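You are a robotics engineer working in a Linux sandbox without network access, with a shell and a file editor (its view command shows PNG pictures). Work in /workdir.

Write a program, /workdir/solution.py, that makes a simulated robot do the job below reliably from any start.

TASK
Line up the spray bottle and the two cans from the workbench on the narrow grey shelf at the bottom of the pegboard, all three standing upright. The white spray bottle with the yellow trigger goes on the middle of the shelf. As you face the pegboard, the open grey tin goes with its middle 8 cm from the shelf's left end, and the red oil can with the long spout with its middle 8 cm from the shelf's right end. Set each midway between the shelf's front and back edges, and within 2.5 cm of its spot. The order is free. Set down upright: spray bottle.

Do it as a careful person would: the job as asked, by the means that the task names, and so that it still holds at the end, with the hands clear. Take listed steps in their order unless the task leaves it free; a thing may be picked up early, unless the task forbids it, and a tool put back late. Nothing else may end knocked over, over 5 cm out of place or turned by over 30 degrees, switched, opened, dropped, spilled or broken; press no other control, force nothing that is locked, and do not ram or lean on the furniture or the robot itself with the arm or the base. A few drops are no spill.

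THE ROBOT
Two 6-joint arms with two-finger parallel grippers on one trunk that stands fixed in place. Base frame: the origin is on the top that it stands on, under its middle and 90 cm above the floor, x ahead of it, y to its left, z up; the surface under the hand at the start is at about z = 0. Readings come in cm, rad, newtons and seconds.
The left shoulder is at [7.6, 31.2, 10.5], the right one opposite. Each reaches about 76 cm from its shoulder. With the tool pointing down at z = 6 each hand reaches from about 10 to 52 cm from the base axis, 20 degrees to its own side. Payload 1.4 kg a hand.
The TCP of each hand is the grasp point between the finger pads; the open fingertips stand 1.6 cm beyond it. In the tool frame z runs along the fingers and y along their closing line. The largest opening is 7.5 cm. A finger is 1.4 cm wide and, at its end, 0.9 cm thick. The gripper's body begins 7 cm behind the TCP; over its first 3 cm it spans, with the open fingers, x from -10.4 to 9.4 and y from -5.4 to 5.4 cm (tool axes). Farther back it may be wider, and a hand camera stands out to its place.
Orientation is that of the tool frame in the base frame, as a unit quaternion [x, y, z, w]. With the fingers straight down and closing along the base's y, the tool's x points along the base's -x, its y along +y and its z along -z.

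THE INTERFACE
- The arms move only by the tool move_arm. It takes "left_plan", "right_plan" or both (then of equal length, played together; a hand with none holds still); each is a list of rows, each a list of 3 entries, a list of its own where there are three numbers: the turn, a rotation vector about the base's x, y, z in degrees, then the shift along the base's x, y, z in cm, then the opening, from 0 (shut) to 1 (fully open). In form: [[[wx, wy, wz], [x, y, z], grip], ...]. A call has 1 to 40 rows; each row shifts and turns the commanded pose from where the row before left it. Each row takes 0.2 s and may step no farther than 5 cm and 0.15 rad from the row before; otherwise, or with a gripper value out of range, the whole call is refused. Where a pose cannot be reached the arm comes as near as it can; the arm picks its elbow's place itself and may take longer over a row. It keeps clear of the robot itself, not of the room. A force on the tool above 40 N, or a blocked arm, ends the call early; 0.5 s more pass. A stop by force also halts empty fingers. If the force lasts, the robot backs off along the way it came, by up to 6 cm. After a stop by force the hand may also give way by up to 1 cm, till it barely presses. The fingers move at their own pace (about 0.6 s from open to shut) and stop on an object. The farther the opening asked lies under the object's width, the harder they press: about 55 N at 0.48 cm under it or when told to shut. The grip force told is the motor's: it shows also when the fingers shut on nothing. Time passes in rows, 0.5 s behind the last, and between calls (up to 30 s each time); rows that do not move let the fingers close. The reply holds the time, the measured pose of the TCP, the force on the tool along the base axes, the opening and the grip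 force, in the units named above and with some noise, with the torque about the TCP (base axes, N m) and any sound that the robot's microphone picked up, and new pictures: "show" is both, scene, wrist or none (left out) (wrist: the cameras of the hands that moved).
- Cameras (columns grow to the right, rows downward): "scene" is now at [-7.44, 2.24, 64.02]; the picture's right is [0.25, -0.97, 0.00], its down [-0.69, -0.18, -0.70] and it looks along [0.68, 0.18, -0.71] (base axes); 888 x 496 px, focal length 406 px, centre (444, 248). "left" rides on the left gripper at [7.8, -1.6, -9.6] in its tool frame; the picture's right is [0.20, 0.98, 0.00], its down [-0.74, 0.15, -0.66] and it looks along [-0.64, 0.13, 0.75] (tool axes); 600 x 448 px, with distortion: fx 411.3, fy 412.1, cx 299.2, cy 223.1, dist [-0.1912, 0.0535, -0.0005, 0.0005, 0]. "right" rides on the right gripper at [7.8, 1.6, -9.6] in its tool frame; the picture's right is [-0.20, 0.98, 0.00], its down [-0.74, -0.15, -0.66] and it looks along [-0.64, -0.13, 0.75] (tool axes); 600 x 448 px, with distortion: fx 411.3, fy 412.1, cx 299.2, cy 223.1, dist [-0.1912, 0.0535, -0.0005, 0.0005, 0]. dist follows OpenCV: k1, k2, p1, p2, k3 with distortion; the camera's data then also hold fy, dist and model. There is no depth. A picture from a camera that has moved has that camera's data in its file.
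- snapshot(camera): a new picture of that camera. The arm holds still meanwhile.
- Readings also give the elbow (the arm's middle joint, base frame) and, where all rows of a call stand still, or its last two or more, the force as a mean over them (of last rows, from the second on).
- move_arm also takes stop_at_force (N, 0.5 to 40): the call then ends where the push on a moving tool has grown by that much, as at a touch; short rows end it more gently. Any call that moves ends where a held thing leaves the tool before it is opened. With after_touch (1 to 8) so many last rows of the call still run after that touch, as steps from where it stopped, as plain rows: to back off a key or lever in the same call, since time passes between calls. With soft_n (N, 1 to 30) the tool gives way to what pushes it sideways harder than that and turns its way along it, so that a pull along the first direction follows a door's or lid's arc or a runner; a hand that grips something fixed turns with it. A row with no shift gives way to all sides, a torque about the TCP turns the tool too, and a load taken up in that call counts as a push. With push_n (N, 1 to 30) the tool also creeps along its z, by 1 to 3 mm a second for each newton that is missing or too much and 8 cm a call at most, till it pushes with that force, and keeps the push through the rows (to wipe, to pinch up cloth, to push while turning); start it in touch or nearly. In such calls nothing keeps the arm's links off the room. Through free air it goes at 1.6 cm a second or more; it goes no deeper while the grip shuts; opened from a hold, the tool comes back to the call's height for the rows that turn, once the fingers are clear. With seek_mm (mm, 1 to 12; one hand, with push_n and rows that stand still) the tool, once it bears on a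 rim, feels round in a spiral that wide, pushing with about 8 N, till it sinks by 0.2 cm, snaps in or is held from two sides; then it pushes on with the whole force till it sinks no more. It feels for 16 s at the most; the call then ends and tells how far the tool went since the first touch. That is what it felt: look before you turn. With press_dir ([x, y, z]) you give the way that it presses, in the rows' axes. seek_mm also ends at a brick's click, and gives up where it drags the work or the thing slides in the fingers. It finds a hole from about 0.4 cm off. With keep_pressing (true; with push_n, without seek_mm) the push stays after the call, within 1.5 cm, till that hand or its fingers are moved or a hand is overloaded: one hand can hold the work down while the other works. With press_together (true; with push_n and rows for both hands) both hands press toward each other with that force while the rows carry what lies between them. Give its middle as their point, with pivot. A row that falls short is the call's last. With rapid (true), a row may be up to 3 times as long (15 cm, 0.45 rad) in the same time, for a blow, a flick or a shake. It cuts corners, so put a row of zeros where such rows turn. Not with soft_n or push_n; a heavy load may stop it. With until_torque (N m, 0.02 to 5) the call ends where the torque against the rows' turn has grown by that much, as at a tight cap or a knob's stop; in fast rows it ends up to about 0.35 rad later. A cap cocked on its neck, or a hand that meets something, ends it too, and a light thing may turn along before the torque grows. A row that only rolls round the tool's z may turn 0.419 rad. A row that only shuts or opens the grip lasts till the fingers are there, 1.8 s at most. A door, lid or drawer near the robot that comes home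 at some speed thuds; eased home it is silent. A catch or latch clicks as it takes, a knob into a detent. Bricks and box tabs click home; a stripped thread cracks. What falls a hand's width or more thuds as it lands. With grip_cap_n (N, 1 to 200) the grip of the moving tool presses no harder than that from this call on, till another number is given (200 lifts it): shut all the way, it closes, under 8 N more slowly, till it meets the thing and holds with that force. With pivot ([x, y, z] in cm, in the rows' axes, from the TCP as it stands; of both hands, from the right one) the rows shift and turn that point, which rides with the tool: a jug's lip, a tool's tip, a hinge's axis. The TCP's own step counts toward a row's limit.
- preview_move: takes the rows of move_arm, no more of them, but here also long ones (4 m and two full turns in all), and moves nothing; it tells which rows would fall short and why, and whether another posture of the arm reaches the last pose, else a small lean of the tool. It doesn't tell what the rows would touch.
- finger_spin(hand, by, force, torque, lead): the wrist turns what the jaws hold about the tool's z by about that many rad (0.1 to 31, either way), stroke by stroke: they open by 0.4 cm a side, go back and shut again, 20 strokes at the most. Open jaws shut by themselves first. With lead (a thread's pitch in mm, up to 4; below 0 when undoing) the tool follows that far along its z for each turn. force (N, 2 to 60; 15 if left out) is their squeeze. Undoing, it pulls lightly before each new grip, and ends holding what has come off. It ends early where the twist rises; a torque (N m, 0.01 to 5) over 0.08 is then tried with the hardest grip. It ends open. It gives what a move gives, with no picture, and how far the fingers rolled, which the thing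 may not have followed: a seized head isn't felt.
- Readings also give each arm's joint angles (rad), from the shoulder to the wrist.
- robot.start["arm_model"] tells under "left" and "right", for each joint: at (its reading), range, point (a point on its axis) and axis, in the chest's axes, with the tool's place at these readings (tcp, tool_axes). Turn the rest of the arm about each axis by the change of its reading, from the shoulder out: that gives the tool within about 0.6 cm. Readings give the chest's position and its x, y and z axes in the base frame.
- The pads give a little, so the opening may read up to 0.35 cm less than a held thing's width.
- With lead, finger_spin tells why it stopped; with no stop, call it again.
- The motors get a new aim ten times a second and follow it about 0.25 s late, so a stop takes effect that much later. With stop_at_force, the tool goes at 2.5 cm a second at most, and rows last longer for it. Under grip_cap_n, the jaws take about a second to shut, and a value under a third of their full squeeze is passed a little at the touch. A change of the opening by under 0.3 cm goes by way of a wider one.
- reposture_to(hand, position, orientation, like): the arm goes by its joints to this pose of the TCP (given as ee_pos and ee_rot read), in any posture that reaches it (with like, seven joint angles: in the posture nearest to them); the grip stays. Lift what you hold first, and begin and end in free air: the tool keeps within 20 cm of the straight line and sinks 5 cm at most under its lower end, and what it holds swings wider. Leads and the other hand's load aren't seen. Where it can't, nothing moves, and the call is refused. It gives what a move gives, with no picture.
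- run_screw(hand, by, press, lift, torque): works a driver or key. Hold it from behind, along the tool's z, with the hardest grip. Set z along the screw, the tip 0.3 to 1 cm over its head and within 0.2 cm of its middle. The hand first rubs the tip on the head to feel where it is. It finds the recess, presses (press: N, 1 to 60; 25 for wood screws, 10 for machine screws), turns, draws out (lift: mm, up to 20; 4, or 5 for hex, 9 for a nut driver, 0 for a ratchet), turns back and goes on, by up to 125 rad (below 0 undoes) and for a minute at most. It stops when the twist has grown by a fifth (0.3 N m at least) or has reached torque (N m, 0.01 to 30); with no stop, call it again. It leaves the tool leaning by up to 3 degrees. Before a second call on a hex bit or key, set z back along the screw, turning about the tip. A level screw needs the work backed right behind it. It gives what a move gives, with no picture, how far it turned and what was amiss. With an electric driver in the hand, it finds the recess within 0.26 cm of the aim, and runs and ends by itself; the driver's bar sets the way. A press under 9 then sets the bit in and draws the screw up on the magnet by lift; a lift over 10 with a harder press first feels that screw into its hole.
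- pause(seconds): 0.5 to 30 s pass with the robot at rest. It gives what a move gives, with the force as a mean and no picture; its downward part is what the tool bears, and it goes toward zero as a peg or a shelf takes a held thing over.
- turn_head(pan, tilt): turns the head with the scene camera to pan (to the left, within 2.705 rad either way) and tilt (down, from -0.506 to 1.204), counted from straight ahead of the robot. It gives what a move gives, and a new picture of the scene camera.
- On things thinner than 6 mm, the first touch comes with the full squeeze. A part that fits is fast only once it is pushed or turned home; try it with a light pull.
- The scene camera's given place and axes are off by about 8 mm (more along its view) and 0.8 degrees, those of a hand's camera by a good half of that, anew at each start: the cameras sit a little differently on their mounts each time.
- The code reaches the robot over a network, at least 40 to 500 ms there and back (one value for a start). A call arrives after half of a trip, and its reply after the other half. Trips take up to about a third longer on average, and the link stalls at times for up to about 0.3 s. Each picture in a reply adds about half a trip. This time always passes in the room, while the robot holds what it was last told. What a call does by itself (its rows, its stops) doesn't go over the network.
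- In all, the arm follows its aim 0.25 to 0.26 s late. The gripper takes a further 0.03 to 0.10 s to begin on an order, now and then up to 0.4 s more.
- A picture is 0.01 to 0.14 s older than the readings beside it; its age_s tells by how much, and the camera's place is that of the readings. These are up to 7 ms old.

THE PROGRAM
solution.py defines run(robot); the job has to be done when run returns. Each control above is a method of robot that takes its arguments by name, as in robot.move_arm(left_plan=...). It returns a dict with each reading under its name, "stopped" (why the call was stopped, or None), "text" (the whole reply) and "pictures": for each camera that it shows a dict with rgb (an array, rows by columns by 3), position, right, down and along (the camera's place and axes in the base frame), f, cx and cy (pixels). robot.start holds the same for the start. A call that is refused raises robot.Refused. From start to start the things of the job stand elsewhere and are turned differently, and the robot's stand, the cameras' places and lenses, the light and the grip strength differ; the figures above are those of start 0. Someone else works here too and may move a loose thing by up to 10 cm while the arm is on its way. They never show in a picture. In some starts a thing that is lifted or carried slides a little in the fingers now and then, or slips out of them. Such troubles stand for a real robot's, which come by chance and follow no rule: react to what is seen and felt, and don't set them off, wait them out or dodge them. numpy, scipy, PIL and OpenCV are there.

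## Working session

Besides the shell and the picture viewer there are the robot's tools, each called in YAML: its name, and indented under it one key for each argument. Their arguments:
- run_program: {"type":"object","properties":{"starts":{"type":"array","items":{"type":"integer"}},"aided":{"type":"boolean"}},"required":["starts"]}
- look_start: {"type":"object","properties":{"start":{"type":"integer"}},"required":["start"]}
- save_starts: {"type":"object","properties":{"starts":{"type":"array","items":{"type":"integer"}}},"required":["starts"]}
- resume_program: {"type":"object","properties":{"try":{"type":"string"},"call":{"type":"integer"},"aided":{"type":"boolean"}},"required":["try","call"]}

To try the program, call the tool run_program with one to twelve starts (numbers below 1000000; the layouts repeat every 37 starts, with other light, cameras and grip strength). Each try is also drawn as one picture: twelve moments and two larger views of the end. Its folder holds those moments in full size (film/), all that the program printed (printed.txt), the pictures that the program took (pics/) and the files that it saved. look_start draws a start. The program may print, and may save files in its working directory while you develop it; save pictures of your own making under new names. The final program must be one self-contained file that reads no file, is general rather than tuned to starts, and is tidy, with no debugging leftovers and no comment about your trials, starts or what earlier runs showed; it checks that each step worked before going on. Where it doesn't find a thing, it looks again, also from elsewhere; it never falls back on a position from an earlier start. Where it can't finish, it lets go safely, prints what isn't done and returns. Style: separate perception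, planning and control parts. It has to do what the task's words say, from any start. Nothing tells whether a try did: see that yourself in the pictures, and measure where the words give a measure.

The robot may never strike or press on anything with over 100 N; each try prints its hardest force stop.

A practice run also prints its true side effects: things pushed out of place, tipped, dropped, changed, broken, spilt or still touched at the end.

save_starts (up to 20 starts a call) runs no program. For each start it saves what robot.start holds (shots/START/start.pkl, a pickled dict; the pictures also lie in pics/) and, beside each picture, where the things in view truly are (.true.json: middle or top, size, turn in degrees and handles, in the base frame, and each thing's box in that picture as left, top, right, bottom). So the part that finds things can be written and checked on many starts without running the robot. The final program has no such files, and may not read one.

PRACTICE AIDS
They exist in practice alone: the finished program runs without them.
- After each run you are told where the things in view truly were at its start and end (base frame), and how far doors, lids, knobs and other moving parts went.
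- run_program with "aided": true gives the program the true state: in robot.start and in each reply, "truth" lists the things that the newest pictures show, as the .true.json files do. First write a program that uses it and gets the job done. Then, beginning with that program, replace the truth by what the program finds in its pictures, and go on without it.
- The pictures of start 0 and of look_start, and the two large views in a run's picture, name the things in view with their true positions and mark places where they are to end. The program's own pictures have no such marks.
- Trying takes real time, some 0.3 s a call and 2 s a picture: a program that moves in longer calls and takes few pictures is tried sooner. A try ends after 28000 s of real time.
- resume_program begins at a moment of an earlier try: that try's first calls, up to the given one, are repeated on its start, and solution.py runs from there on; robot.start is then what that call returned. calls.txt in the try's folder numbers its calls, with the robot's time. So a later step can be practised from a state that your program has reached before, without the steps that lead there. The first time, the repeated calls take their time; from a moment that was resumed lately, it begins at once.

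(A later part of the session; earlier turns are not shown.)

View /workdir/runs/041_start219/film.png

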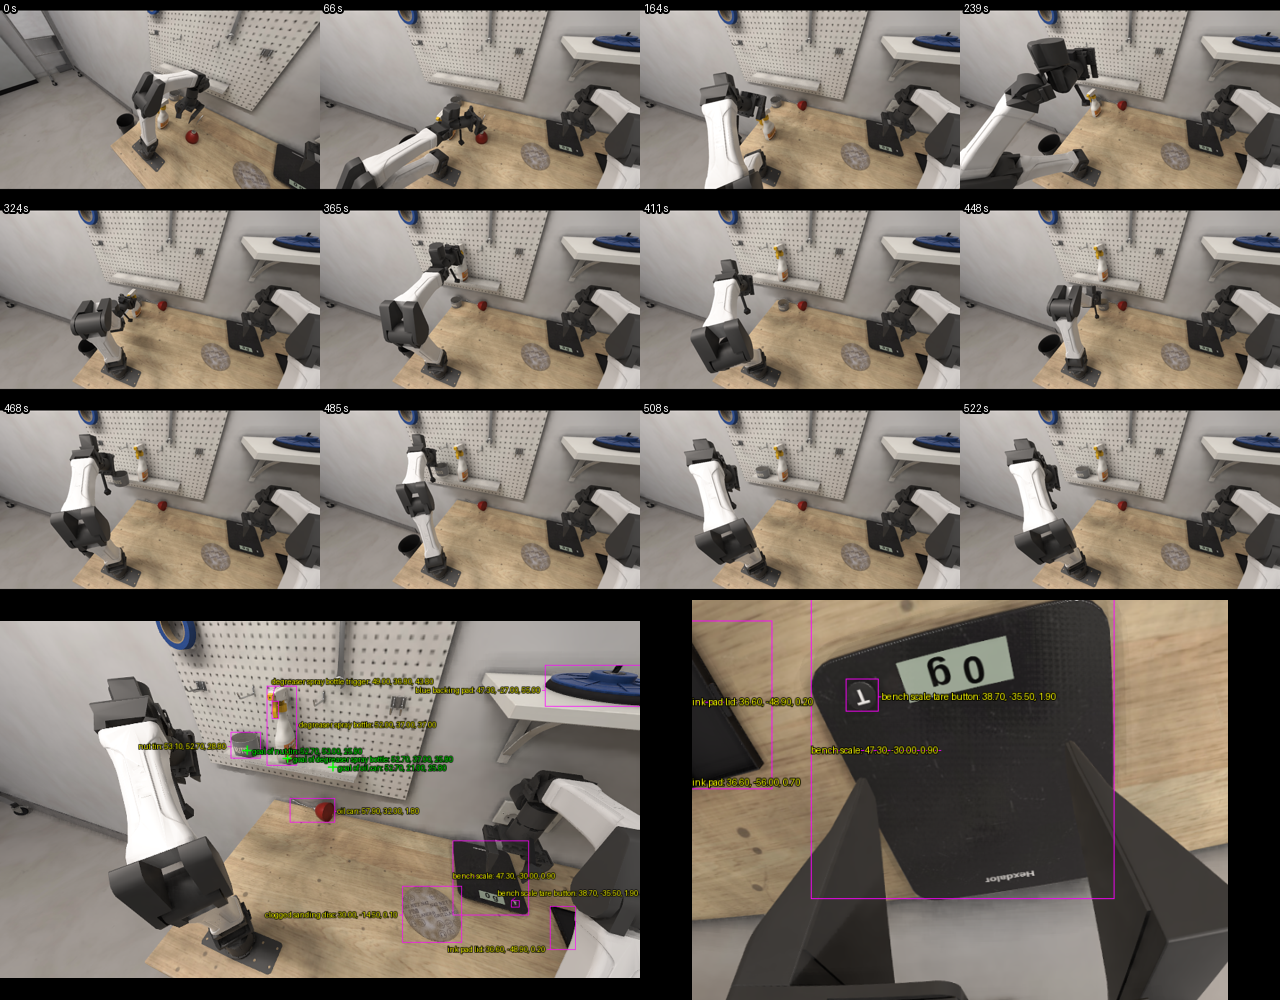

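```bash
cd /workdir && wc -l parts/* && cat parts/50_job.py
```

```text
  434 parts/10_base.py
  185 parts/20_see.py
  243 parts/22_fit.py
  262 parts/24_world.py
  495 parts/30_plan.py
  108 parts/40_hand.py
  278 parts/50_job.py
 2005 total


HEAD_POSES = [(0.35, 0.7), (0.35, 1.1), (0.35, 0.45), (0.7, 0.7), (0.0, 0.7), (-0.4, 0.8)]
MOST_STEPS, MOST_MISHAPS, MOST_DELIVERIES, MOST_SEARCHES = 50, 14, 6, 3
LEG_STEPS = 11


class Job:
    """Fetches one thing after the other, and looks again after every step."""

    def __init__(self, robot):
        self.robot, self.world = robot, World(robot.start)
        self.hand = Hand(robot, self.world.arm)
        self.transfer = None        # the transfer under way
        self.deliveries = 0         # how often the hand has set out with its present grip
        self.grip = None            # the tool's pose in the frame of the thing that it holds
        self.way_out = None         # where the tool goes straight to before it is free to travel

    # ---- Looking -----------------------------------------------------------------

    def turn_head(self, pan, tilt):
        self.hand.reading.update(self.robot.turn_head(pan=pan, tilt=tilt))
        return self.world.head_gauge(self.hand.reading)

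    def find_board(self):
        if not any(self.turn_head(*pose) for pose in HEAD_POSES):
            raise Mishap("the pegboard was not found")

    def check_things(self, gauge):
        """Make sure that the things which are not in the hand still stand as they did."""
        before = {thing: pose for thing, pose in self.world.poses.items()
                  if self.grip is None or thing is not self.transfer.thing}
        self.world.update([gauge], before)
        for thing, pose in before.items():
            if thing not in self.world.poses or distance(pose, self.world.poses[thing]) > 1.2:
                raise Mishap(f"the {thing.name} is not where it was thought to be")

    def check_grip(self, gauges):
        """Find how the thing lies in the fingers now.  True if it has slid enough to matter."""
        thing, before = self.transfer.thing, self.grip
        if self.hand.sensed("grip_width") < 0.15:
            self.grip = None
            self.hand.bear(0.0)
            self.world.let_fall(thing)
            raise Mishap(f"the {thing.name} is not in the fingers")
        if self.world.swinging or self.world.tool_doubt(self.hand.reading)[:3].max() > 0.35:
            gauges = gauges[:1]
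        fit = self.world.sight_held(thing, self.grip, gauges, self.hand.reading)
        self.grip = inverse(fit.pose) @ self.hand.pose
        self.world.poses[thing] = fit.pose
        slide = np.abs(apply(inverse(before), thing.outline) - apply(inverse(self.grip), thing.outline)).max()
        return slide > 1.5 or secure(thing, before) != secure(thing, self.grip)

    def sight(self, rest, gauge):
        """Where the thing to be taken stands, as the hand camera sees it."""
        thing = self.transfer.thing
        fit = self.world.sight(thing, rest, gauge, self.hand.reading)
        if fit.quality < (FAINT_FIT if thing is BOTTLE else POOR_FIT) or fit.seen < 0.12:
            raise Mishap(f"the hand camera does not show the {thing.name}")
        return fit.pose

    def look(self):
        """Look with both cameras; the hand's picture tells where the tool truly is."""
        if self.world.mount is None:
            return [None, self.world.head_gauge(self.hand.look("scene"))]
        reading = self.hand.look("both")
        if self.grip is not None:
            self.world.poses[self.transfer.thing] = self.hand.pose @ inverse(self.grip)
        return [self.world.hand_gauge(reading), self.world.head_gauge(reading)]

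    def watch(self):
        """Look, and give up the present plan if anything has moved."""
        gauges = self.look()
        if self.grip is not None and self.check_grip(gauges):
            raise Mishap(f"the {self.transfer.thing.name} has slid in the fingers")
        self.check_things(gauges[1])
        return gauges

    def survey(self):
        """Go to a lookout and find the things from there; if need be, from other places too."""
        unseen = list(THINGS)
        for lookout in look_poses(self.world):
            self.travel(lookout, self.rise())
            if self.world.mount is None:
                self.world.calibrate_mount(self.hand.look("wrist"))
            self.world.recount_holes()
            unseen = self.world.update(self.look()[1:], unseen, thorough=True)
            if not unseen:
                return
        for pose in HEAD_POSES[1:]:
            unseen = self.world.update([self.turn_head(*pose)], unseen, thorough=True)
            if not unseen:
                break
        self.turn_head(*HEAD_POSES[0])

    # ---- Moving ------------------------------------------------------------------

    def back_out(self):
        if self.way_out is not None:
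            way_out, self.way_out = self.way_out, None
            self.hand.move(way_out, 0.7, 0.5)

    def rise(self):
        """Take the empty hand above whatever may stand unseen.  Gives the height that it clears."""
        self.back_out()
        way = plan_rise(Space(self.world, self.hand.opening), self.hand.pose, BOTTLE.height)
        if way is None:
            return 0.0
        if len(way) > 1:
            self.hand.follow(way[1:], 1.2)
        return BOTTLE.height

    def travel(self, goal, floor=0.0):
        """Go to a pose by a planned route, and look after every leg of it."""
        self.back_out()
        if self.grip is None:
            route = plan_route(Space(self.world, self.hand.opening, floor=floor), self.hand.pose, goal)
        else:
            space = Space(self.world, self.transfer.hold.width, self.transfer.thing)
            route = plan_route(space, self.hand.pose, goal, inverse(self.grip))
        if not route:
            raise Mishap("no free way was found")
        for count, leg in enumerate(np.array_split(route, len(route) // LEG_STEPS + 1)):
            if count:
                self.watch()
            self.hand.follow(leg, 2.0 if self.grip is None else 1.5)
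            self.hand.trim_command()
            self.hand.settle(leg[-1], 0.8)

    def pick(self):
        """Come to the thing, steering by the hand camera, and grip it."""
        world, hand, (_, thing, hold, grasp, _) = self.world, self.hand, self.transfer
        rest = world.poses[thing]
        world.vain_grasps.append(rest @ grasp)
        hand.set_opening(opening_at(hold, rest))
        entry = best_entries(Space(world, hand.opening, thing), rest[None], (rest @ grasp)[None])[0][0]
        self.travel(entry)
        approach = entry[:3, 3] - (rest @ grasp)[:3, 3]
        rest = self.sight(rest, self.watch()[0])
        for share in (1.0, 0.5, 0.0):
            for _ in range(3):
                self.way_out = shift(approach) @ rest @ grasp
                hand.move(shift(share * approach) @ rest @ grasp, 0.8, 0.2)
                if share < 1:
                    rest = self.sight(rest, world.hand_gauge(hand.look("wrist")))
                if distance(shift(share * approach) @ rest @ grasp, hand.pose) < 0.3 + 0.4 * share:
                    break
        if distance(rest @ grasp, hand.pose) > 0.8:
            raise Mishap(f"the hand does not get to the {thing.name}")
        self.grip = inverse(rest) @ hand.pose
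        hand.set_opening(0.0)
        self.check_grip([world.hand_gauge(hand.look("wrist"))])
        world.vain_grasps.clear()
        self.way_out = None
        hand.bear(thing.weight)
        hand.move(raised(world, world.poses[thing]) @ self.grip, 0.6, 0.4)

    def deliver(self):
        """Carry the held thing to its place, or else to the bench, set it down and let go."""
        world, hand, (_, thing, hold, _, _) = self.world, self.hand, self.transfer
        no_rest = Mishap(f"the {thing.name} cannot be set down as it is held")
        self.check_grip(self.look())
        rest, stance = plan_delivery(world, self.transfer, self.grip)
        if rest is None:
            raise no_rest
        spot = spot_under(rest)
        self.travel(standing_off(world, rest) @ self.grip)
        self.watch()
        for stage in (standing_off, raised, hovering):
            for _ in range(4):
                if distance(stage(world, rest), world.poses[thing]) < (0.3 if stage is hovering else 0.7):
                    break
                rest = plan_rest(world, hold, self.grip, spot, stance, rest @ self.grip)
                if rest is None:
                    raise no_rest
                hand.move(stage(world, rest) @ self.grip, 0.6, 0.2)
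                self.check_grip(self.look())
            self.way_out = None if stage is standing_off else raised(world, rest) @ self.grip
        if self.touch_down(rest) > 0.9:
            # It may sit on the lip, which it is clear of a little nearer to the board.
            rest = shift(0.8 * on_shelf(rest) * world.board[:3, 0]) @ rest
            hand.bear(thing.weight)
            hand.move(raised(world, rest) @ self.grip, 0.6, 0.3)
            if self.touch_down(rest) > 1.6:
                hand.bear(thing.weight)
                raise Mishap(f"the {thing.name} has not come down flat")
        self.release()

    def touch_down(self, rest):
        """Lower the held thing to a resting pose.  Gives how far above that its foot has stayed."""
        thing, hand = self.transfer.thing, self.hand
        hand.follow([rest @ self.grip], 0.4)
        hand.bear(0.0)
        hand.follow([shift(-0.3 * UP) @ rest @ self.grip], 0.4)
        self.check_grip(self.look())
        foot = thing.parts[0].rings[0]
        return (apply(self.world.poses[thing], foot) - apply(rest, foot))[:, 2].max()

    def lower_in_place(self):
        """As a last resort, lower the held thing straight down till it bears, and let go."""
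        thing = self.transfer.thing
        lowest = apply(self.hand.pose @ inverse(self.grip), thing.points)[:, 2].min()
        self.world.let_fall(thing)
        drop = lowest - surface_under(self.world.poses[thing])[2, 3]
        with suppress(Mishap):
            self.hand.follow([shift(-drop * UP) @ self.hand.pose], 0.5, stop_at_force=20)
        self.hand.bear(0.0)
        self.release()

    def release(self):
        world, hand, thing = self.world, self.hand, self.transfer.thing
        rest = world.settled(thing, world.poses[thing])
        hand.set_opening(opening_at(self.transfer.hold, rest))
        self.grip, world.poses[thing] = None, rest
        self.way_out = best_entries(Space(world, hand.opening, thing), rest[None], hand.pose[None])[0][0]

    def put_away(self):
        """Set down on the bench what the hand holds, or else where it is."""
        spots = bench_spots(self.world)
        nearest = spots[np.argmin(distance(spots, self.hand.pose))]
        self.transfer = self.transfer._replace(target=nearest @ turn(2, heading(self.transfer.target)))
        with suppress(Mishap):
            self.deliver()
        if self.grip is not None:
            self.lower_in_place()

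    def next_transfer(self):
        """Look over the things and choose what to move.  None if nothing is left that can be done."""
        for _ in range(MOST_SEARCHES):
            self.survey()
            things = [thing for thing in THINGS if not in_place(self.world, thing)]
            transfer = choose_transfer(self.world, [thing for thing in things if thing in self.world.poses])
            if transfer is not None or not things:
                return transfer
            print("Looking again: what is left is out of sight or out of reach.")
        return None

    def advance(self):
        """Do the next transfer, or the rest of the present one.  False if there is none."""
        if self.grip is None:
            self.transfer, self.deliveries = self.next_transfer(), 0
            if self.transfer is None:
                return False
            self.pick()
        self.deliveries += 1
        if self.deliveries > MOST_DELIVERIES:
            self.put_away()
        else:
            self.deliver()
        return True

    def run(self):
        self.find_board()
        mishaps = 0
        for _ in range(MOST_STEPS):
            try:
                if not self.advance():
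                    return
                mishaps = 0
            except Mishap as mishap:
                print(f"Looking again: {mishap}.")
                mishaps += 1
                if mishaps == MOST_MISHAPS:
                    break
        if self.grip is not None:
            self.put_away()
        self.survey()


def run(robot):
    job = Job(robot)
    try:
        job.run()
    except Mishap as mishap:
        print(f"Stopped: {mishap}.")
    for thing in THINGS:
        if not in_place(job.world, thing):
            print(f"Not done: the {thing.name} does not stand on its spot.")
```

```bash
cd /workdir && cat parts/10_base.py
```

```text
"""Line up the tin, the spray bottle and the oil can on the pegboard's shelf.

The file has four parts: models (shapes and kinematics), perception, planning
and control.  Lengths are in cm and angles in rad.  Poses are 4 x 4 matrices in
the base frame.  The pegboard's grid of holes is the common reference of the
head camera and the hand camera.
"""
import copy
import itertools
from collections import namedtuple
from contextlib import suppress

import cv2
import numpy as np
from scipy.ndimage import distance_transform_edt
from scipy.optimize import least_squares
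from scipy.sparse import csr_matrix
from scipy.sparse.csgraph import dijkstra
from scipy.spatial import cKDTree
from scipy.spatial.transform import Rotation

deg = np.radians
UP = np.array([0.0, 0.0, 1.0])


# =============================================================================
# Models
# =============================================================================

def shift(offset):
    offset = np.asarray(offset, float)
    pose = np.tile(np.eye(4), offset.shape[:-1] + (1, 1))
    pose[..., :3, 3] = offset
    return pose


def turn(axis, angle):
    """Rotation about the x (0), y (1) or z (2) axis."""
    angle = np.asarray(angle, float)
    pose = np.tile(np.eye(4), angle.shape + (1, 1))
    a, b = (axis + 1) % 3, (axis + 2) % 3
    pose[..., a, a] = pose[..., b, b] = np.cos(angle)
    pose[..., b, a] = np.sin(angle)
    pose[..., a, b] = -pose[..., b, a]
    return pose


def rigid(rotation, position):
    pose = shift(position)
    pose[:3, :3] = rotation.as_matrix()
    return pose


def inverse(pose):
    back = shift(np.zeros(pose.shape[:-2] + (3,)))
    back[..., :3, :3] = np.swapaxes(pose[..., :3, :3], -1, -2)
    return back @ shift(-pose[..., :3, 3])


def apply(pose, points):
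    return points @ np.swapaxes(pose[..., :3, :3], -1, -2) + pose[..., None, :3, 3]


def nudge(pose, step):
    """The pose shifted by step[:3] and turned about its origin by step[3:]."""
    moved = pose.copy()
    moved[:3, :3] = Rotation.from_rotvec(step[3:]).as_matrix() @ pose[:3, :3]
    moved[:3, 3] += step[:3]
    return moved


def difference(pose, reference):
    """The step that nudges the reference onto the pose."""
    spin = Rotation.from_matrix(pose[:3, :3] @ reference[:3, :3].T)
    return np.r_[pose[:3, 3] - reference[:3, 3], spin.as_rotvec()]


def distance(pose, other):
    return np.linalg.norm(pose[..., :3, 3] - other[..., :3, 3], axis=-1)


def heading(pose):
    return np.arctan2(pose[..., 1, 0], pose[..., 0, 0])


def lean(pose):
    return np.arccos(np.clip(pose[..., 2, 2], -1, 1))


def wrap(angle):
    return (angle + np.pi) % (2 * np.pi) - np.pi


def unit(vectors):
    return vectors / np.maximum(np.linalg.norm(vectors, axis=-1, keepdims=True), 1e-9)


def tool_pose(coords):
    """Pose from x, y, z, heading, bank and pitch below the horizon."""
    coords = np.asarray(coords, float)
    return (shift(coords[..., :3]) @ turn(2, coords[..., 3]) @ turn(0, coords[..., 4])
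            @ turn(1, coords[..., 5] + np.pi / 2))


def tool_coords(pose):
    level = (pose @ turn(1, -np.pi / 2))[..., :3, :3]
    return np.concatenate([pose[..., :3, 3], np.stack([
        np.arctan2(-level[..., 0, 1], level[..., 1, 1]),
        np.arcsin(np.clip(level[..., 2, 1], -1, 1)),
        np.arctan2(-level[..., 2, 0], level[..., 2, 2])], -1)], -1)


# ---- The arm -----------------------------------------------------------------

FULL_OPENING = 7.5
WRIST_STIFFNESS = 1280.0    # N cm per rad

# Spheres (x, y, z, radius) that cover the links, each in its link's frame.
UPPER_ARM = np.array([[0, 0, z, 4.0] for z in (5, 10, 15, 20)]
                     + [[0, y, 26.4, 4.6] for y in (-2, 2)])
FOREARM = np.array([[-6.5, y, 4, 4.0] for y in (-2, 2)]
                   + [[-6, 0, z, 4.0] for z in (8.5, 12.5, 16.5, 20.5, 24.5)])
WRIST = np.array([[0, 0, 3.5, 4.0], [-4.5, 0, 7.2, 3.6], [-7.3, 0, 7.2, 3.6]])
PALM = np.array([[-4.4, 0, z, 3.3] for z in (-10.5, -13.5, -16.6)]
                + [[x, y, -7.9, 1.7] for x in (-7.7, -5.3, -2.9, -0.6)
                   for y in (-3.5, -1.2, 1.2, 3.5)])
HAND_CAMERA = np.array([[8.0, 1.7, -10.6, 1.8]]
                       + [[x, 0.2 * x, 0.2 * x - 12.3, 0.9] for x in (0.8, 2.5, 4.2, 5.9)])
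# A finger's spheres (x, z, radius) lie against the plane of its pad.
FINGER = np.array([
    [0.4, 1.15, 0.5], [0.3, 0.3, 0.6], [-0.7, 0.2, 0.6], [0.2, -0.8, 0.7], [-1.0, -0.9, 0.7],
    [-2.2, -0.8, 0.7], [0.0, -2.2, 0.9], [-1.7, -2.3, 0.9], [-3.5, -2.0, 0.9], [-0.2, -3.7, 1.15],
    [-2.6, -3.8, 1.15], [-5.2, -3.4, 1.15], [-0.3, -5.3, 1.3], [-2.6, -5.3, 1.3],
    [-4.9, -5.3, 1.3], [-7.1, -4.9, 1.3], [-9.1, -5.4, 1.3]])
# Cross-sections of a finger: z, its back and front x, and its thickness.
FINGER_SECTIONS = [(1.55, -0.5, 0.58, 0.27), (0.1, -1.76, 0.75, 0.4), (-1.3, -2.73, 0.83, 0.57),
                   (-5.0, -4.72, 0.96, 1.94), (-6.5, -6.2, 1.17, 1.94)]
FOOT_RADIUS = 5.5
# The robot keeps these points at the hand camera farther from the arm's foot than their size asks for.
GUARDED, GUARD_HEIGHT, GUARD_RADIUS = np.linspace([6.5, -1.4, 0], [11.2, -1.8, -10.3], 5), 6.1, 8.7
HEAD_POST, POST_RADIUS = np.array([[0, 0, 0], [-6.5, 0, 65.0]]), 3.5


def finger_spheres(opening):
    x, z, radius = FINGER.T
    return np.vstack([np.c_[x, side * (opening / 2 + radius), z, radius] for side in (-1, 1)])


class Arm:
    """Kinematics of one arm.  Its joint angles are zero with the arm straight up."""

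    JOINTS = [0, 1, 3, 4, 5, 6]
    STRAIGHT = np.array([0, 0, 0, 0, np.pi / 2, 0])

    def __init__(self, start, side):
        self.side = side
        model = start["arm_model"][side]
        at, axes, points, ranges = (np.array(model[key], float)[self.JOINTS]
                                    for key in ("at", "axis", "point", "range"))
        mirror = np.sign(axes[0, 2])
        self.signs = np.array([mirror, 1, 1, 1, mirror, mirror])
        self.limits = np.sort(self.signs * (ranges.T - self.STRAIGHT), axis=0)
        pose, places = shift(start["chest position"]), []
        for angle, axis, point in zip(self.STRAIGHT - at, unit(axes), points):
            places.append(apply(pose, point)[0])
            pose = pose @ rigid(Rotation.from_rotvec(angle * axis), point) @ shift(-point)
        foot, shoulder, elbow, wrist, cross, roll = places
        self.foot = foot * [1, 1, 0]
        cross = np.r_[roll[:2], cross[2]]
        chain = [self.foot, shoulder, elbow, wrist, cross, apply(pose, np.array(model["tcp"]))[0]]
        self.links = np.diff(chain, axis=0) * [1, 0, 1]
        self.palm = np.vstack([PALM, HAND_CAMERA * [1, mirror, 1, 1]])
        # The true arm differs from the read one by a shift of its foot and by joint offsets.
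        self.error = np.zeros(9)

    def read_joints(self, reading):
        angles = np.array(reading[self.side + "_joint angles"])[self.JOINTS]
        return self.signs * (angles - self.STRAIGHT)

    def read_pose(self, reading):
        return rigid(Rotation.from_quat(reading[self.side + "_ee_rot"]),
                     reading[self.side + "_ee_pos"])

    def frames(self, joints):
        """Frames of upper arm, forearm, wrist and tool."""
        q = np.moveaxis(joints, -1, 0)
        upper = shift(self.foot) @ turn(2, q[0]) @ shift(self.links[0]) @ turn(1, q[1])
        fore = upper @ shift(self.links[1]) @ turn(1, q[2])
        wrist = fore @ shift(self.links[2]) @ turn(1, q[3])
        tool = wrist @ shift(self.links[3]) @ turn(0, q[4]) @ turn(2, q[5]) @ shift(self.links[4])
        return upper, fore, wrist, tool

    def solve(self, pose):
        """Joint angles for tool poses, and whether the arm is long enough."""
        cross = (pose @ shift(-self.links[4]))[..., :3, 3] - self.foot
        swing = np.arctan2(cross[..., 1], cross[..., 0])
        local = turn(2, -swing) @ pose
        dip = np.arctan2(local[..., 0, 2], local[..., 2, 2]) % (2 * np.pi)
        out = (np.hypot(cross[..., 0], cross[..., 1]) - self.links[0, 0]
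               - self.links[3, 2] * np.sin(dip))
        high = cross[..., 2] - self.links[0, 2] - self.links[3, 2] * np.cos(dip)
        upper, fore = np.linalg.norm(self.links[1:3], axis=1)
        cosine = (out ** 2 + high ** 2 - upper ** 2 - fore ** 2) / (2 * upper * fore)
        bend = np.arccos(np.clip(cosine, -1, 1))
        shoulder = (np.arctan2(out, high)
                    - np.arctan2(fore * np.sin(bend), upper + fore * np.cos(bend)))
        elbow = bend - np.arctan2(self.links[2, 0], self.links[2, 2])
        joints = np.stack([swing, shoulder, elbow, dip - shoulder - elbow,
                           -np.arcsin(np.clip(local[..., 1, 2], -1, 1)),
                           np.arctan2(local[..., 1, 0], local[..., 1, 1])], -1)
        return joints, np.abs(cosine) < np.cos(0.25)

    def true_frames(self, joints, error=None):
        error = self.error if error is None else error
        return [shift(error[:3]) @ frame for frame in self.frames(joints + error[3:])]

    def true_pose(self, read_pose, error=None):
        return self.true_frames(self.solve(read_pose)[0], error)[-1]

    def joints_for(self, pose):
        """Joint readings that put the tool truly at the poses, and their slack to the limits."""
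        joints, reached = self.solve(shift(-self.error[:3]) @ pose)
        joints = joints - self.error[3:]
        slack = np.minimum(joints - self.limits[0], self.limits[1] - joints).min(-1)
        return joints, np.where(reached, slack, -1.0)

    def sag(self, joints, weight):
        """How far the soft joints of the wrist give under a weight in the hand."""
        _, _, wrist, tool = self.frames(joints)
        lever, give = tool[..., :3, 3] - wrist[..., :3, 3], np.zeros(joints.shape)
        give[..., 3] = np.cross(lever, wrist[..., :3, 1])[..., 2]
        give[..., 4] = np.cross(lever - self.links[3, 2] * wrist[..., :3, 2], wrist[..., :3, 0])[..., 2]
        return give * weight / WRIST_STIFFNESS

    def hand_spheres(self, opening):
        return np.vstack([self.palm, finger_spheres(opening)])

    def spheres(self, joints, opening):
        """Centres and radii of the spheres that cover the arm; the hand's come last."""
        parts = UPPER_ARM, FOREARM, WRIST, self.hand_spheres(opening)
        centres = [apply(frame, part[:, :3]) for frame, part in zip(self.true_frames(joints), parts)]
        return np.concatenate(centres, -2), np.concatenate([part[:, 3] for part in parts])

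    def pieces(self, reading):
        """The spheres that cover the arm at a reading, in groups with a convex outline."""
        centres, radii = self.spheres(self.read_joints(reading), reading[self.side + "_grip_width"])
        ends = np.cumsum([len(UPPER_ARM), len(FOREARM), len(WRIST), 3, len(PALM) - 3,
                          len(HAND_CAMERA), len(FINGER)])
        foot = self.foot + np.outer([2, self.links[0, 2]], UP), np.full(2, FOOT_RADIUS - 1)
        return list(zip(np.split(centres, ends), np.split(radii, ends))) + [foot]


# ---- The pegboard and what is fixed around it ----------------------------------
# Board frame: on the bench under the middle of the board's face, x into the board.

HOLE_PITCH = 2.54
HOLE_COLUMNS, HOLE_ROWS = 32, 24
FIRST_HOLE = np.array([-15.5 * HOLE_PITCH, 16.28])
SHELF_LENGTH, SHELF_DEPTH, SHELF_TOP, LIP_TOP = 48.0, 9.8, 25.8, 27.2
BENCH_LEFT_END = 13.0

# Boxes as (x from, x to, y from, y to, z from, z to).
SHELF = np.array([[-SHELF_DEPTH, 0, -SHELF_LENGTH / 2, SHELF_LENGTH / 2, 25.0, SHELF_TOP],
                  [-SHELF_DEPTH, 0.2 - SHELF_DEPTH, -SHELF_LENGTH / 2, SHELF_LENGTH / 2, 25.0, LIP_TOP]])
SUPPORTS = np.vstack([SHELF, [[0, 100, -40, 40, 15, 77],                # board
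                              [1, 100, -200, 200, 0, 200]]])            # wall
FITTINGS = np.array([[-8.5, 0, 11.1, 11.7, 44.5, 47.1],                 # lower hooks
                     [-8.5, 0, -11.7, -11.1, 44.5, 47.1],
                     [-8.5, 0, 29.5, 34.0, 44.0, 47.1],
                     [-8.5, 0, -34.0, -29.5, 44.0, 47.1],
                     [-10.5, 0, -34.0, 34.0, 64.0, 68.0],               # upper hooks
                     [-2.6, -1.2, -18.1, -14.9, 48.4, 66.0],            # spanner
                     [-6.0, 0, 26.0, 38.0, 55.0, 68.0],                 # roll of tape
                     [-22.0, 1, -200, -44.0, 50.0, 60.0],               # wall shelf
                     [-19.5, -1.5, -78.5, -55.5, 0, 2.2]])              # bench scale


def on_shelf(pose):
    return pose[..., 2, 3] > SHELF_TOP / 2


def standing(pose):
    return lean(pose) < deg(45)


def surface_under(poses):
    """The places on the shelf or the bench under poses."""
    places = poses[..., :3, 3].copy()
    places[..., 2] = SHELF_TOP * on_shelf(poses)
    return shift(places)


def stood_up(pose):
    """The pose made upright on the shelf or the bench."""
    return surface_under(pose) @ turn(2, heading(pose))


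def box_distance(points, boxes, limit):
    """Distance of each point from the nearest box, up to a limit; negative inside."""
    points = np.ascontiguousarray(np.moveaxis(points, -1, 0), np.float32)
    flat = points.reshape(3, -1)
    near = ((boxes[:, 0::2] < flat.max(1) + limit) & (boxes[:, 1::2] > flat.min(1) - limit)).all(1)
    nearest = np.full(points.shape[1:], limit, np.float32)
    for box in boxes[near].astype(np.float32):
        x, y, z = (np.maximum(box[2 * k] - points[k], points[k] - box[2 * k + 1]) for k in range(3))
        outside = np.sqrt(np.maximum(x, 0) ** 2 + np.maximum(y, 0) ** 2 + np.maximum(z, 0) ** 2)
        nearest = np.minimum(nearest, outside + np.minimum(np.maximum(np.maximum(x, y), z), 0))
    return nearest


# ---- The things ----------------------------------------------------------------
# A thing's frame lies in the middle of its foot.  It is made of convex parts, and
# a part is a stack of closed rings of points.

Part = namedtuple("Part", "colour rings")


def loft(colour, profile, count=32):
    """Part from rows of z, the half axes of an oval, and how much it bulges toward a rectangle."""
    angles = np.linspace(0, 2 * np.pi, count, endpoint=False)
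    return Part(colour, np.array([
        np.c_[np.c_[a * np.cos(angles), b * np.sin(angles)] * (1 + bulge * np.sin(2 * angles[:, None]) ** 2),
              np.full(count, z)] for z, a, b, bulge in profile]))


def lathe(colour, profile, count=32):
    """Part from rows of z and radius."""
    return loft(colour, [(z, radius, radius, 0) for z, radius in profile], count)


def slab(colour, outline, width):
    """Part from an outline in x and z, and a width in y."""
    x, z = np.array(outline, float).T
    return Part(colour, np.array([np.c_[x, np.full(len(x), y), z] for y in (-width / 2, width / 2)]))


def tube(colour, path):
    """Parts along rows of x, z and radius."""
    path = np.array(path, float)
    along = unit(np.gradient(path[:, :2], axis=0))
    angles = np.linspace(0, 2 * np.pi, 8, endpoint=False)
    rings = np.array([np.c_[x + r * dz * np.cos(angles), r * np.sin(angles), z - r * dx * np.cos(angles)]
                      for (x, z, r), (dx, dz) in zip(path, along)])
    return [Part(colour, rings[k:k + 2]) for k in range(len(path) - 1)]


def finger_parts(opening):
    fingers = np.array([[[(x, side * (opening / 2 + y), z)
                          for x, y in ((back, 0), (front, 0), (front, thickness), (back, thickness))]
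                         for z, back, front, thickness in FINGER_SECTIONS] for side in (-1, 1)])
    return [Part("dark", rings[k:k + 2]) for rings in fingers for k in range(len(rings) - 1)]


def box_points(box, count=2):
    """The corners of a box's cross-section at some places along y."""
    return np.array(list(itertools.product(box[0:2], np.linspace(*box[2:4], count), box[4:6])), float)


def thin_out(points, spacing):
    return points[np.unique(np.round(points / spacing), axis=0, return_index=True)[1]]


def skin(rings, open_top):
    """Points that cover a part's surface closely."""
    def subdivide(rows):
        counts = np.ceil(np.linalg.norm(np.diff(rows, axis=0), axis=-1).max(-1) / 0.2).astype(int)
        return np.concatenate([np.linspace(a, b, n + 1) for a, b, n in zip(rows, rows[1:], counts)])

    middles = np.broadcast_to(rings.mean(1, keepdims=True), rings.shape)
    sheet = subdivide(np.concatenate([middles[:1], rings] + ([] if open_top else [middles[-1:]])))
    sheet = np.swapaxes(sheet, 0, 1)
    return subdivide(np.concatenate([sheet, sheet[:1]])).reshape(-1, 3)


class Thing:
    """A thing of the job: its spot along the shelf, weight, centre of mass, shape and ways to lie."""

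    CELL, REACH = 0.4, 9.0

    def __init__(self, name, spot, weight, balance, rolls, parts, open_top=False):
        self.name, self.spot, self.weight, self.parts = name, spot, weight, parts
        self.points = thin_out(np.vstack([skin(part.rings, open_top) for part in parts
                                          if len(part.rings) > 1]), 0.25)
        self.outline = thin_out(self.points, 1.8)
        self.height = self.points[:, 2].max()
        self.middle = self.height / 2 * UP
        self.corner = self.points.min(0) - self.REACH
        free = np.ones(self.cells(self.points.max(0) + self.REACH) + 1, bool)
        free[tuple(self.cells(self.points).T)] = False
        self.field = distance_transform_edt(free, self.CELL).astype(np.float32)
        self.lying = np.array([self.on_side(deg(roll), balance) for roll in rolls])

    def lowered(self, poses):
        """The poses, moved up or down till the thing just touches z = 0."""
        return shift(-apply(poses, self.points)[..., 2].min(-1)[..., None] * UP) @ poses

    def on_side(self, roll, balance):
        """How the thing comes to lie with its middle over the origin, at a roll about its axis."""
        poses = self.lowered(turn(1, deg(np.arange(80, 125))) @ turn(2, roll))
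        pose = poses[np.argmin(apply(poses, [balance * UP])[:, 0, 2])]
        return shift(-apply(pose, self.middle)[0] * [1, 1, 0]) @ pose

    def cells(self, points):
        return np.rint((points - self.corner) / self.CELL).astype(int)

    def gap(self, points):
        """Distance of points, given in the thing's frame, from its surface."""
        cells = np.moveaxis(self.cells(points), -1, 0)
        return self.field.flat[np.ravel_multi_index(cells, self.field.shape, mode="clip")]


END_SPOT = SHELF_LENGTH / 2 - 8.0
TIN = Thing("grey tin", END_SPOT, 1.0, 2.5, [0], [
    lathe("grey", [(0, 4.28), (6.05, 4.25)], 48),
    lathe("hollow", [(6.05, 4.25)], 48)], open_top=True)
BOTTLE = Thing("spray bottle", 0.0, 5.3, 8.3, [0, 90, 180, 270], [
    loft("white", [(0, 3.8, 2.25, 0.08), (0.5, 4.0, 2.62, 0.08), (7.6, 4.0, 2.62, 0.08),
                   (8.8, 3.8, 2.35, 0.08), (11.0, 2.4, 1.9, 0.04), (13.4, 1.47, 1.47, 0)]),
    lathe("white", [(13.4, 1.35), (15.95, 1.35)]),
    lathe("yellow", [(15.95, 1.6), (18.0, 1.6)]),
    lathe("yellow", [(18.0, 1.05), (19.2, 1.05)]),
    slab("white", [(-4.35, 20.35), (-0.9, 19.2), (3.65, 19.2), (3.0, 21.4), (2.3, 21.85),
                   (-4.35, 22.3)], 2.3),
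    slab("white", [(1.45, 19.2), (3.25, 18.1), (4.0, 18.3), (3.65, 19.2)], 2.3),
    slab("yellow", [(-5.65, 20.55), (-4.4, 20.55), (-4.4, 22.0), (-5.65, 22.0)], 1.47),
    slab("yellow", [(-4.05, 19.9), (-4.55, 17.6), (-3.95, 17.6), (-3.45, 19.8)], 1.25),
    slab("yellow", [(-4.55, 17.6), (-4.3, 15.5), (-3.85, 15.5), (-3.95, 17.6)], 1.25)])
OIL_CAN = Thing("oil can", -END_SPOT, 0.9, 2.8, range(0, 360, 60), [
    lathe("red", [(0, 3.83), (0.3, 3.88), (1.2, 3.8), (2.2, 3.62), (3.2, 3.3), (4.0, 3.0), (4.7, 2.5),
                  (5.3, 1.98), (6.05, 0.92)]),
    lathe("steel", [(6.05, 1.18), (6.8, 1.18)], 16),
    *tube("steel", [(0, 6.8, 0.27), (0, 11.0, 0.27), (0.15, 13.5, 0.23), (0.85, 15.7, 0.2),
                    (2.1, 17.5, 0.18), (3.9, 18.7, 0.13)])])
THINGS = (TIN, BOTTLE, OIL_CAN)
```

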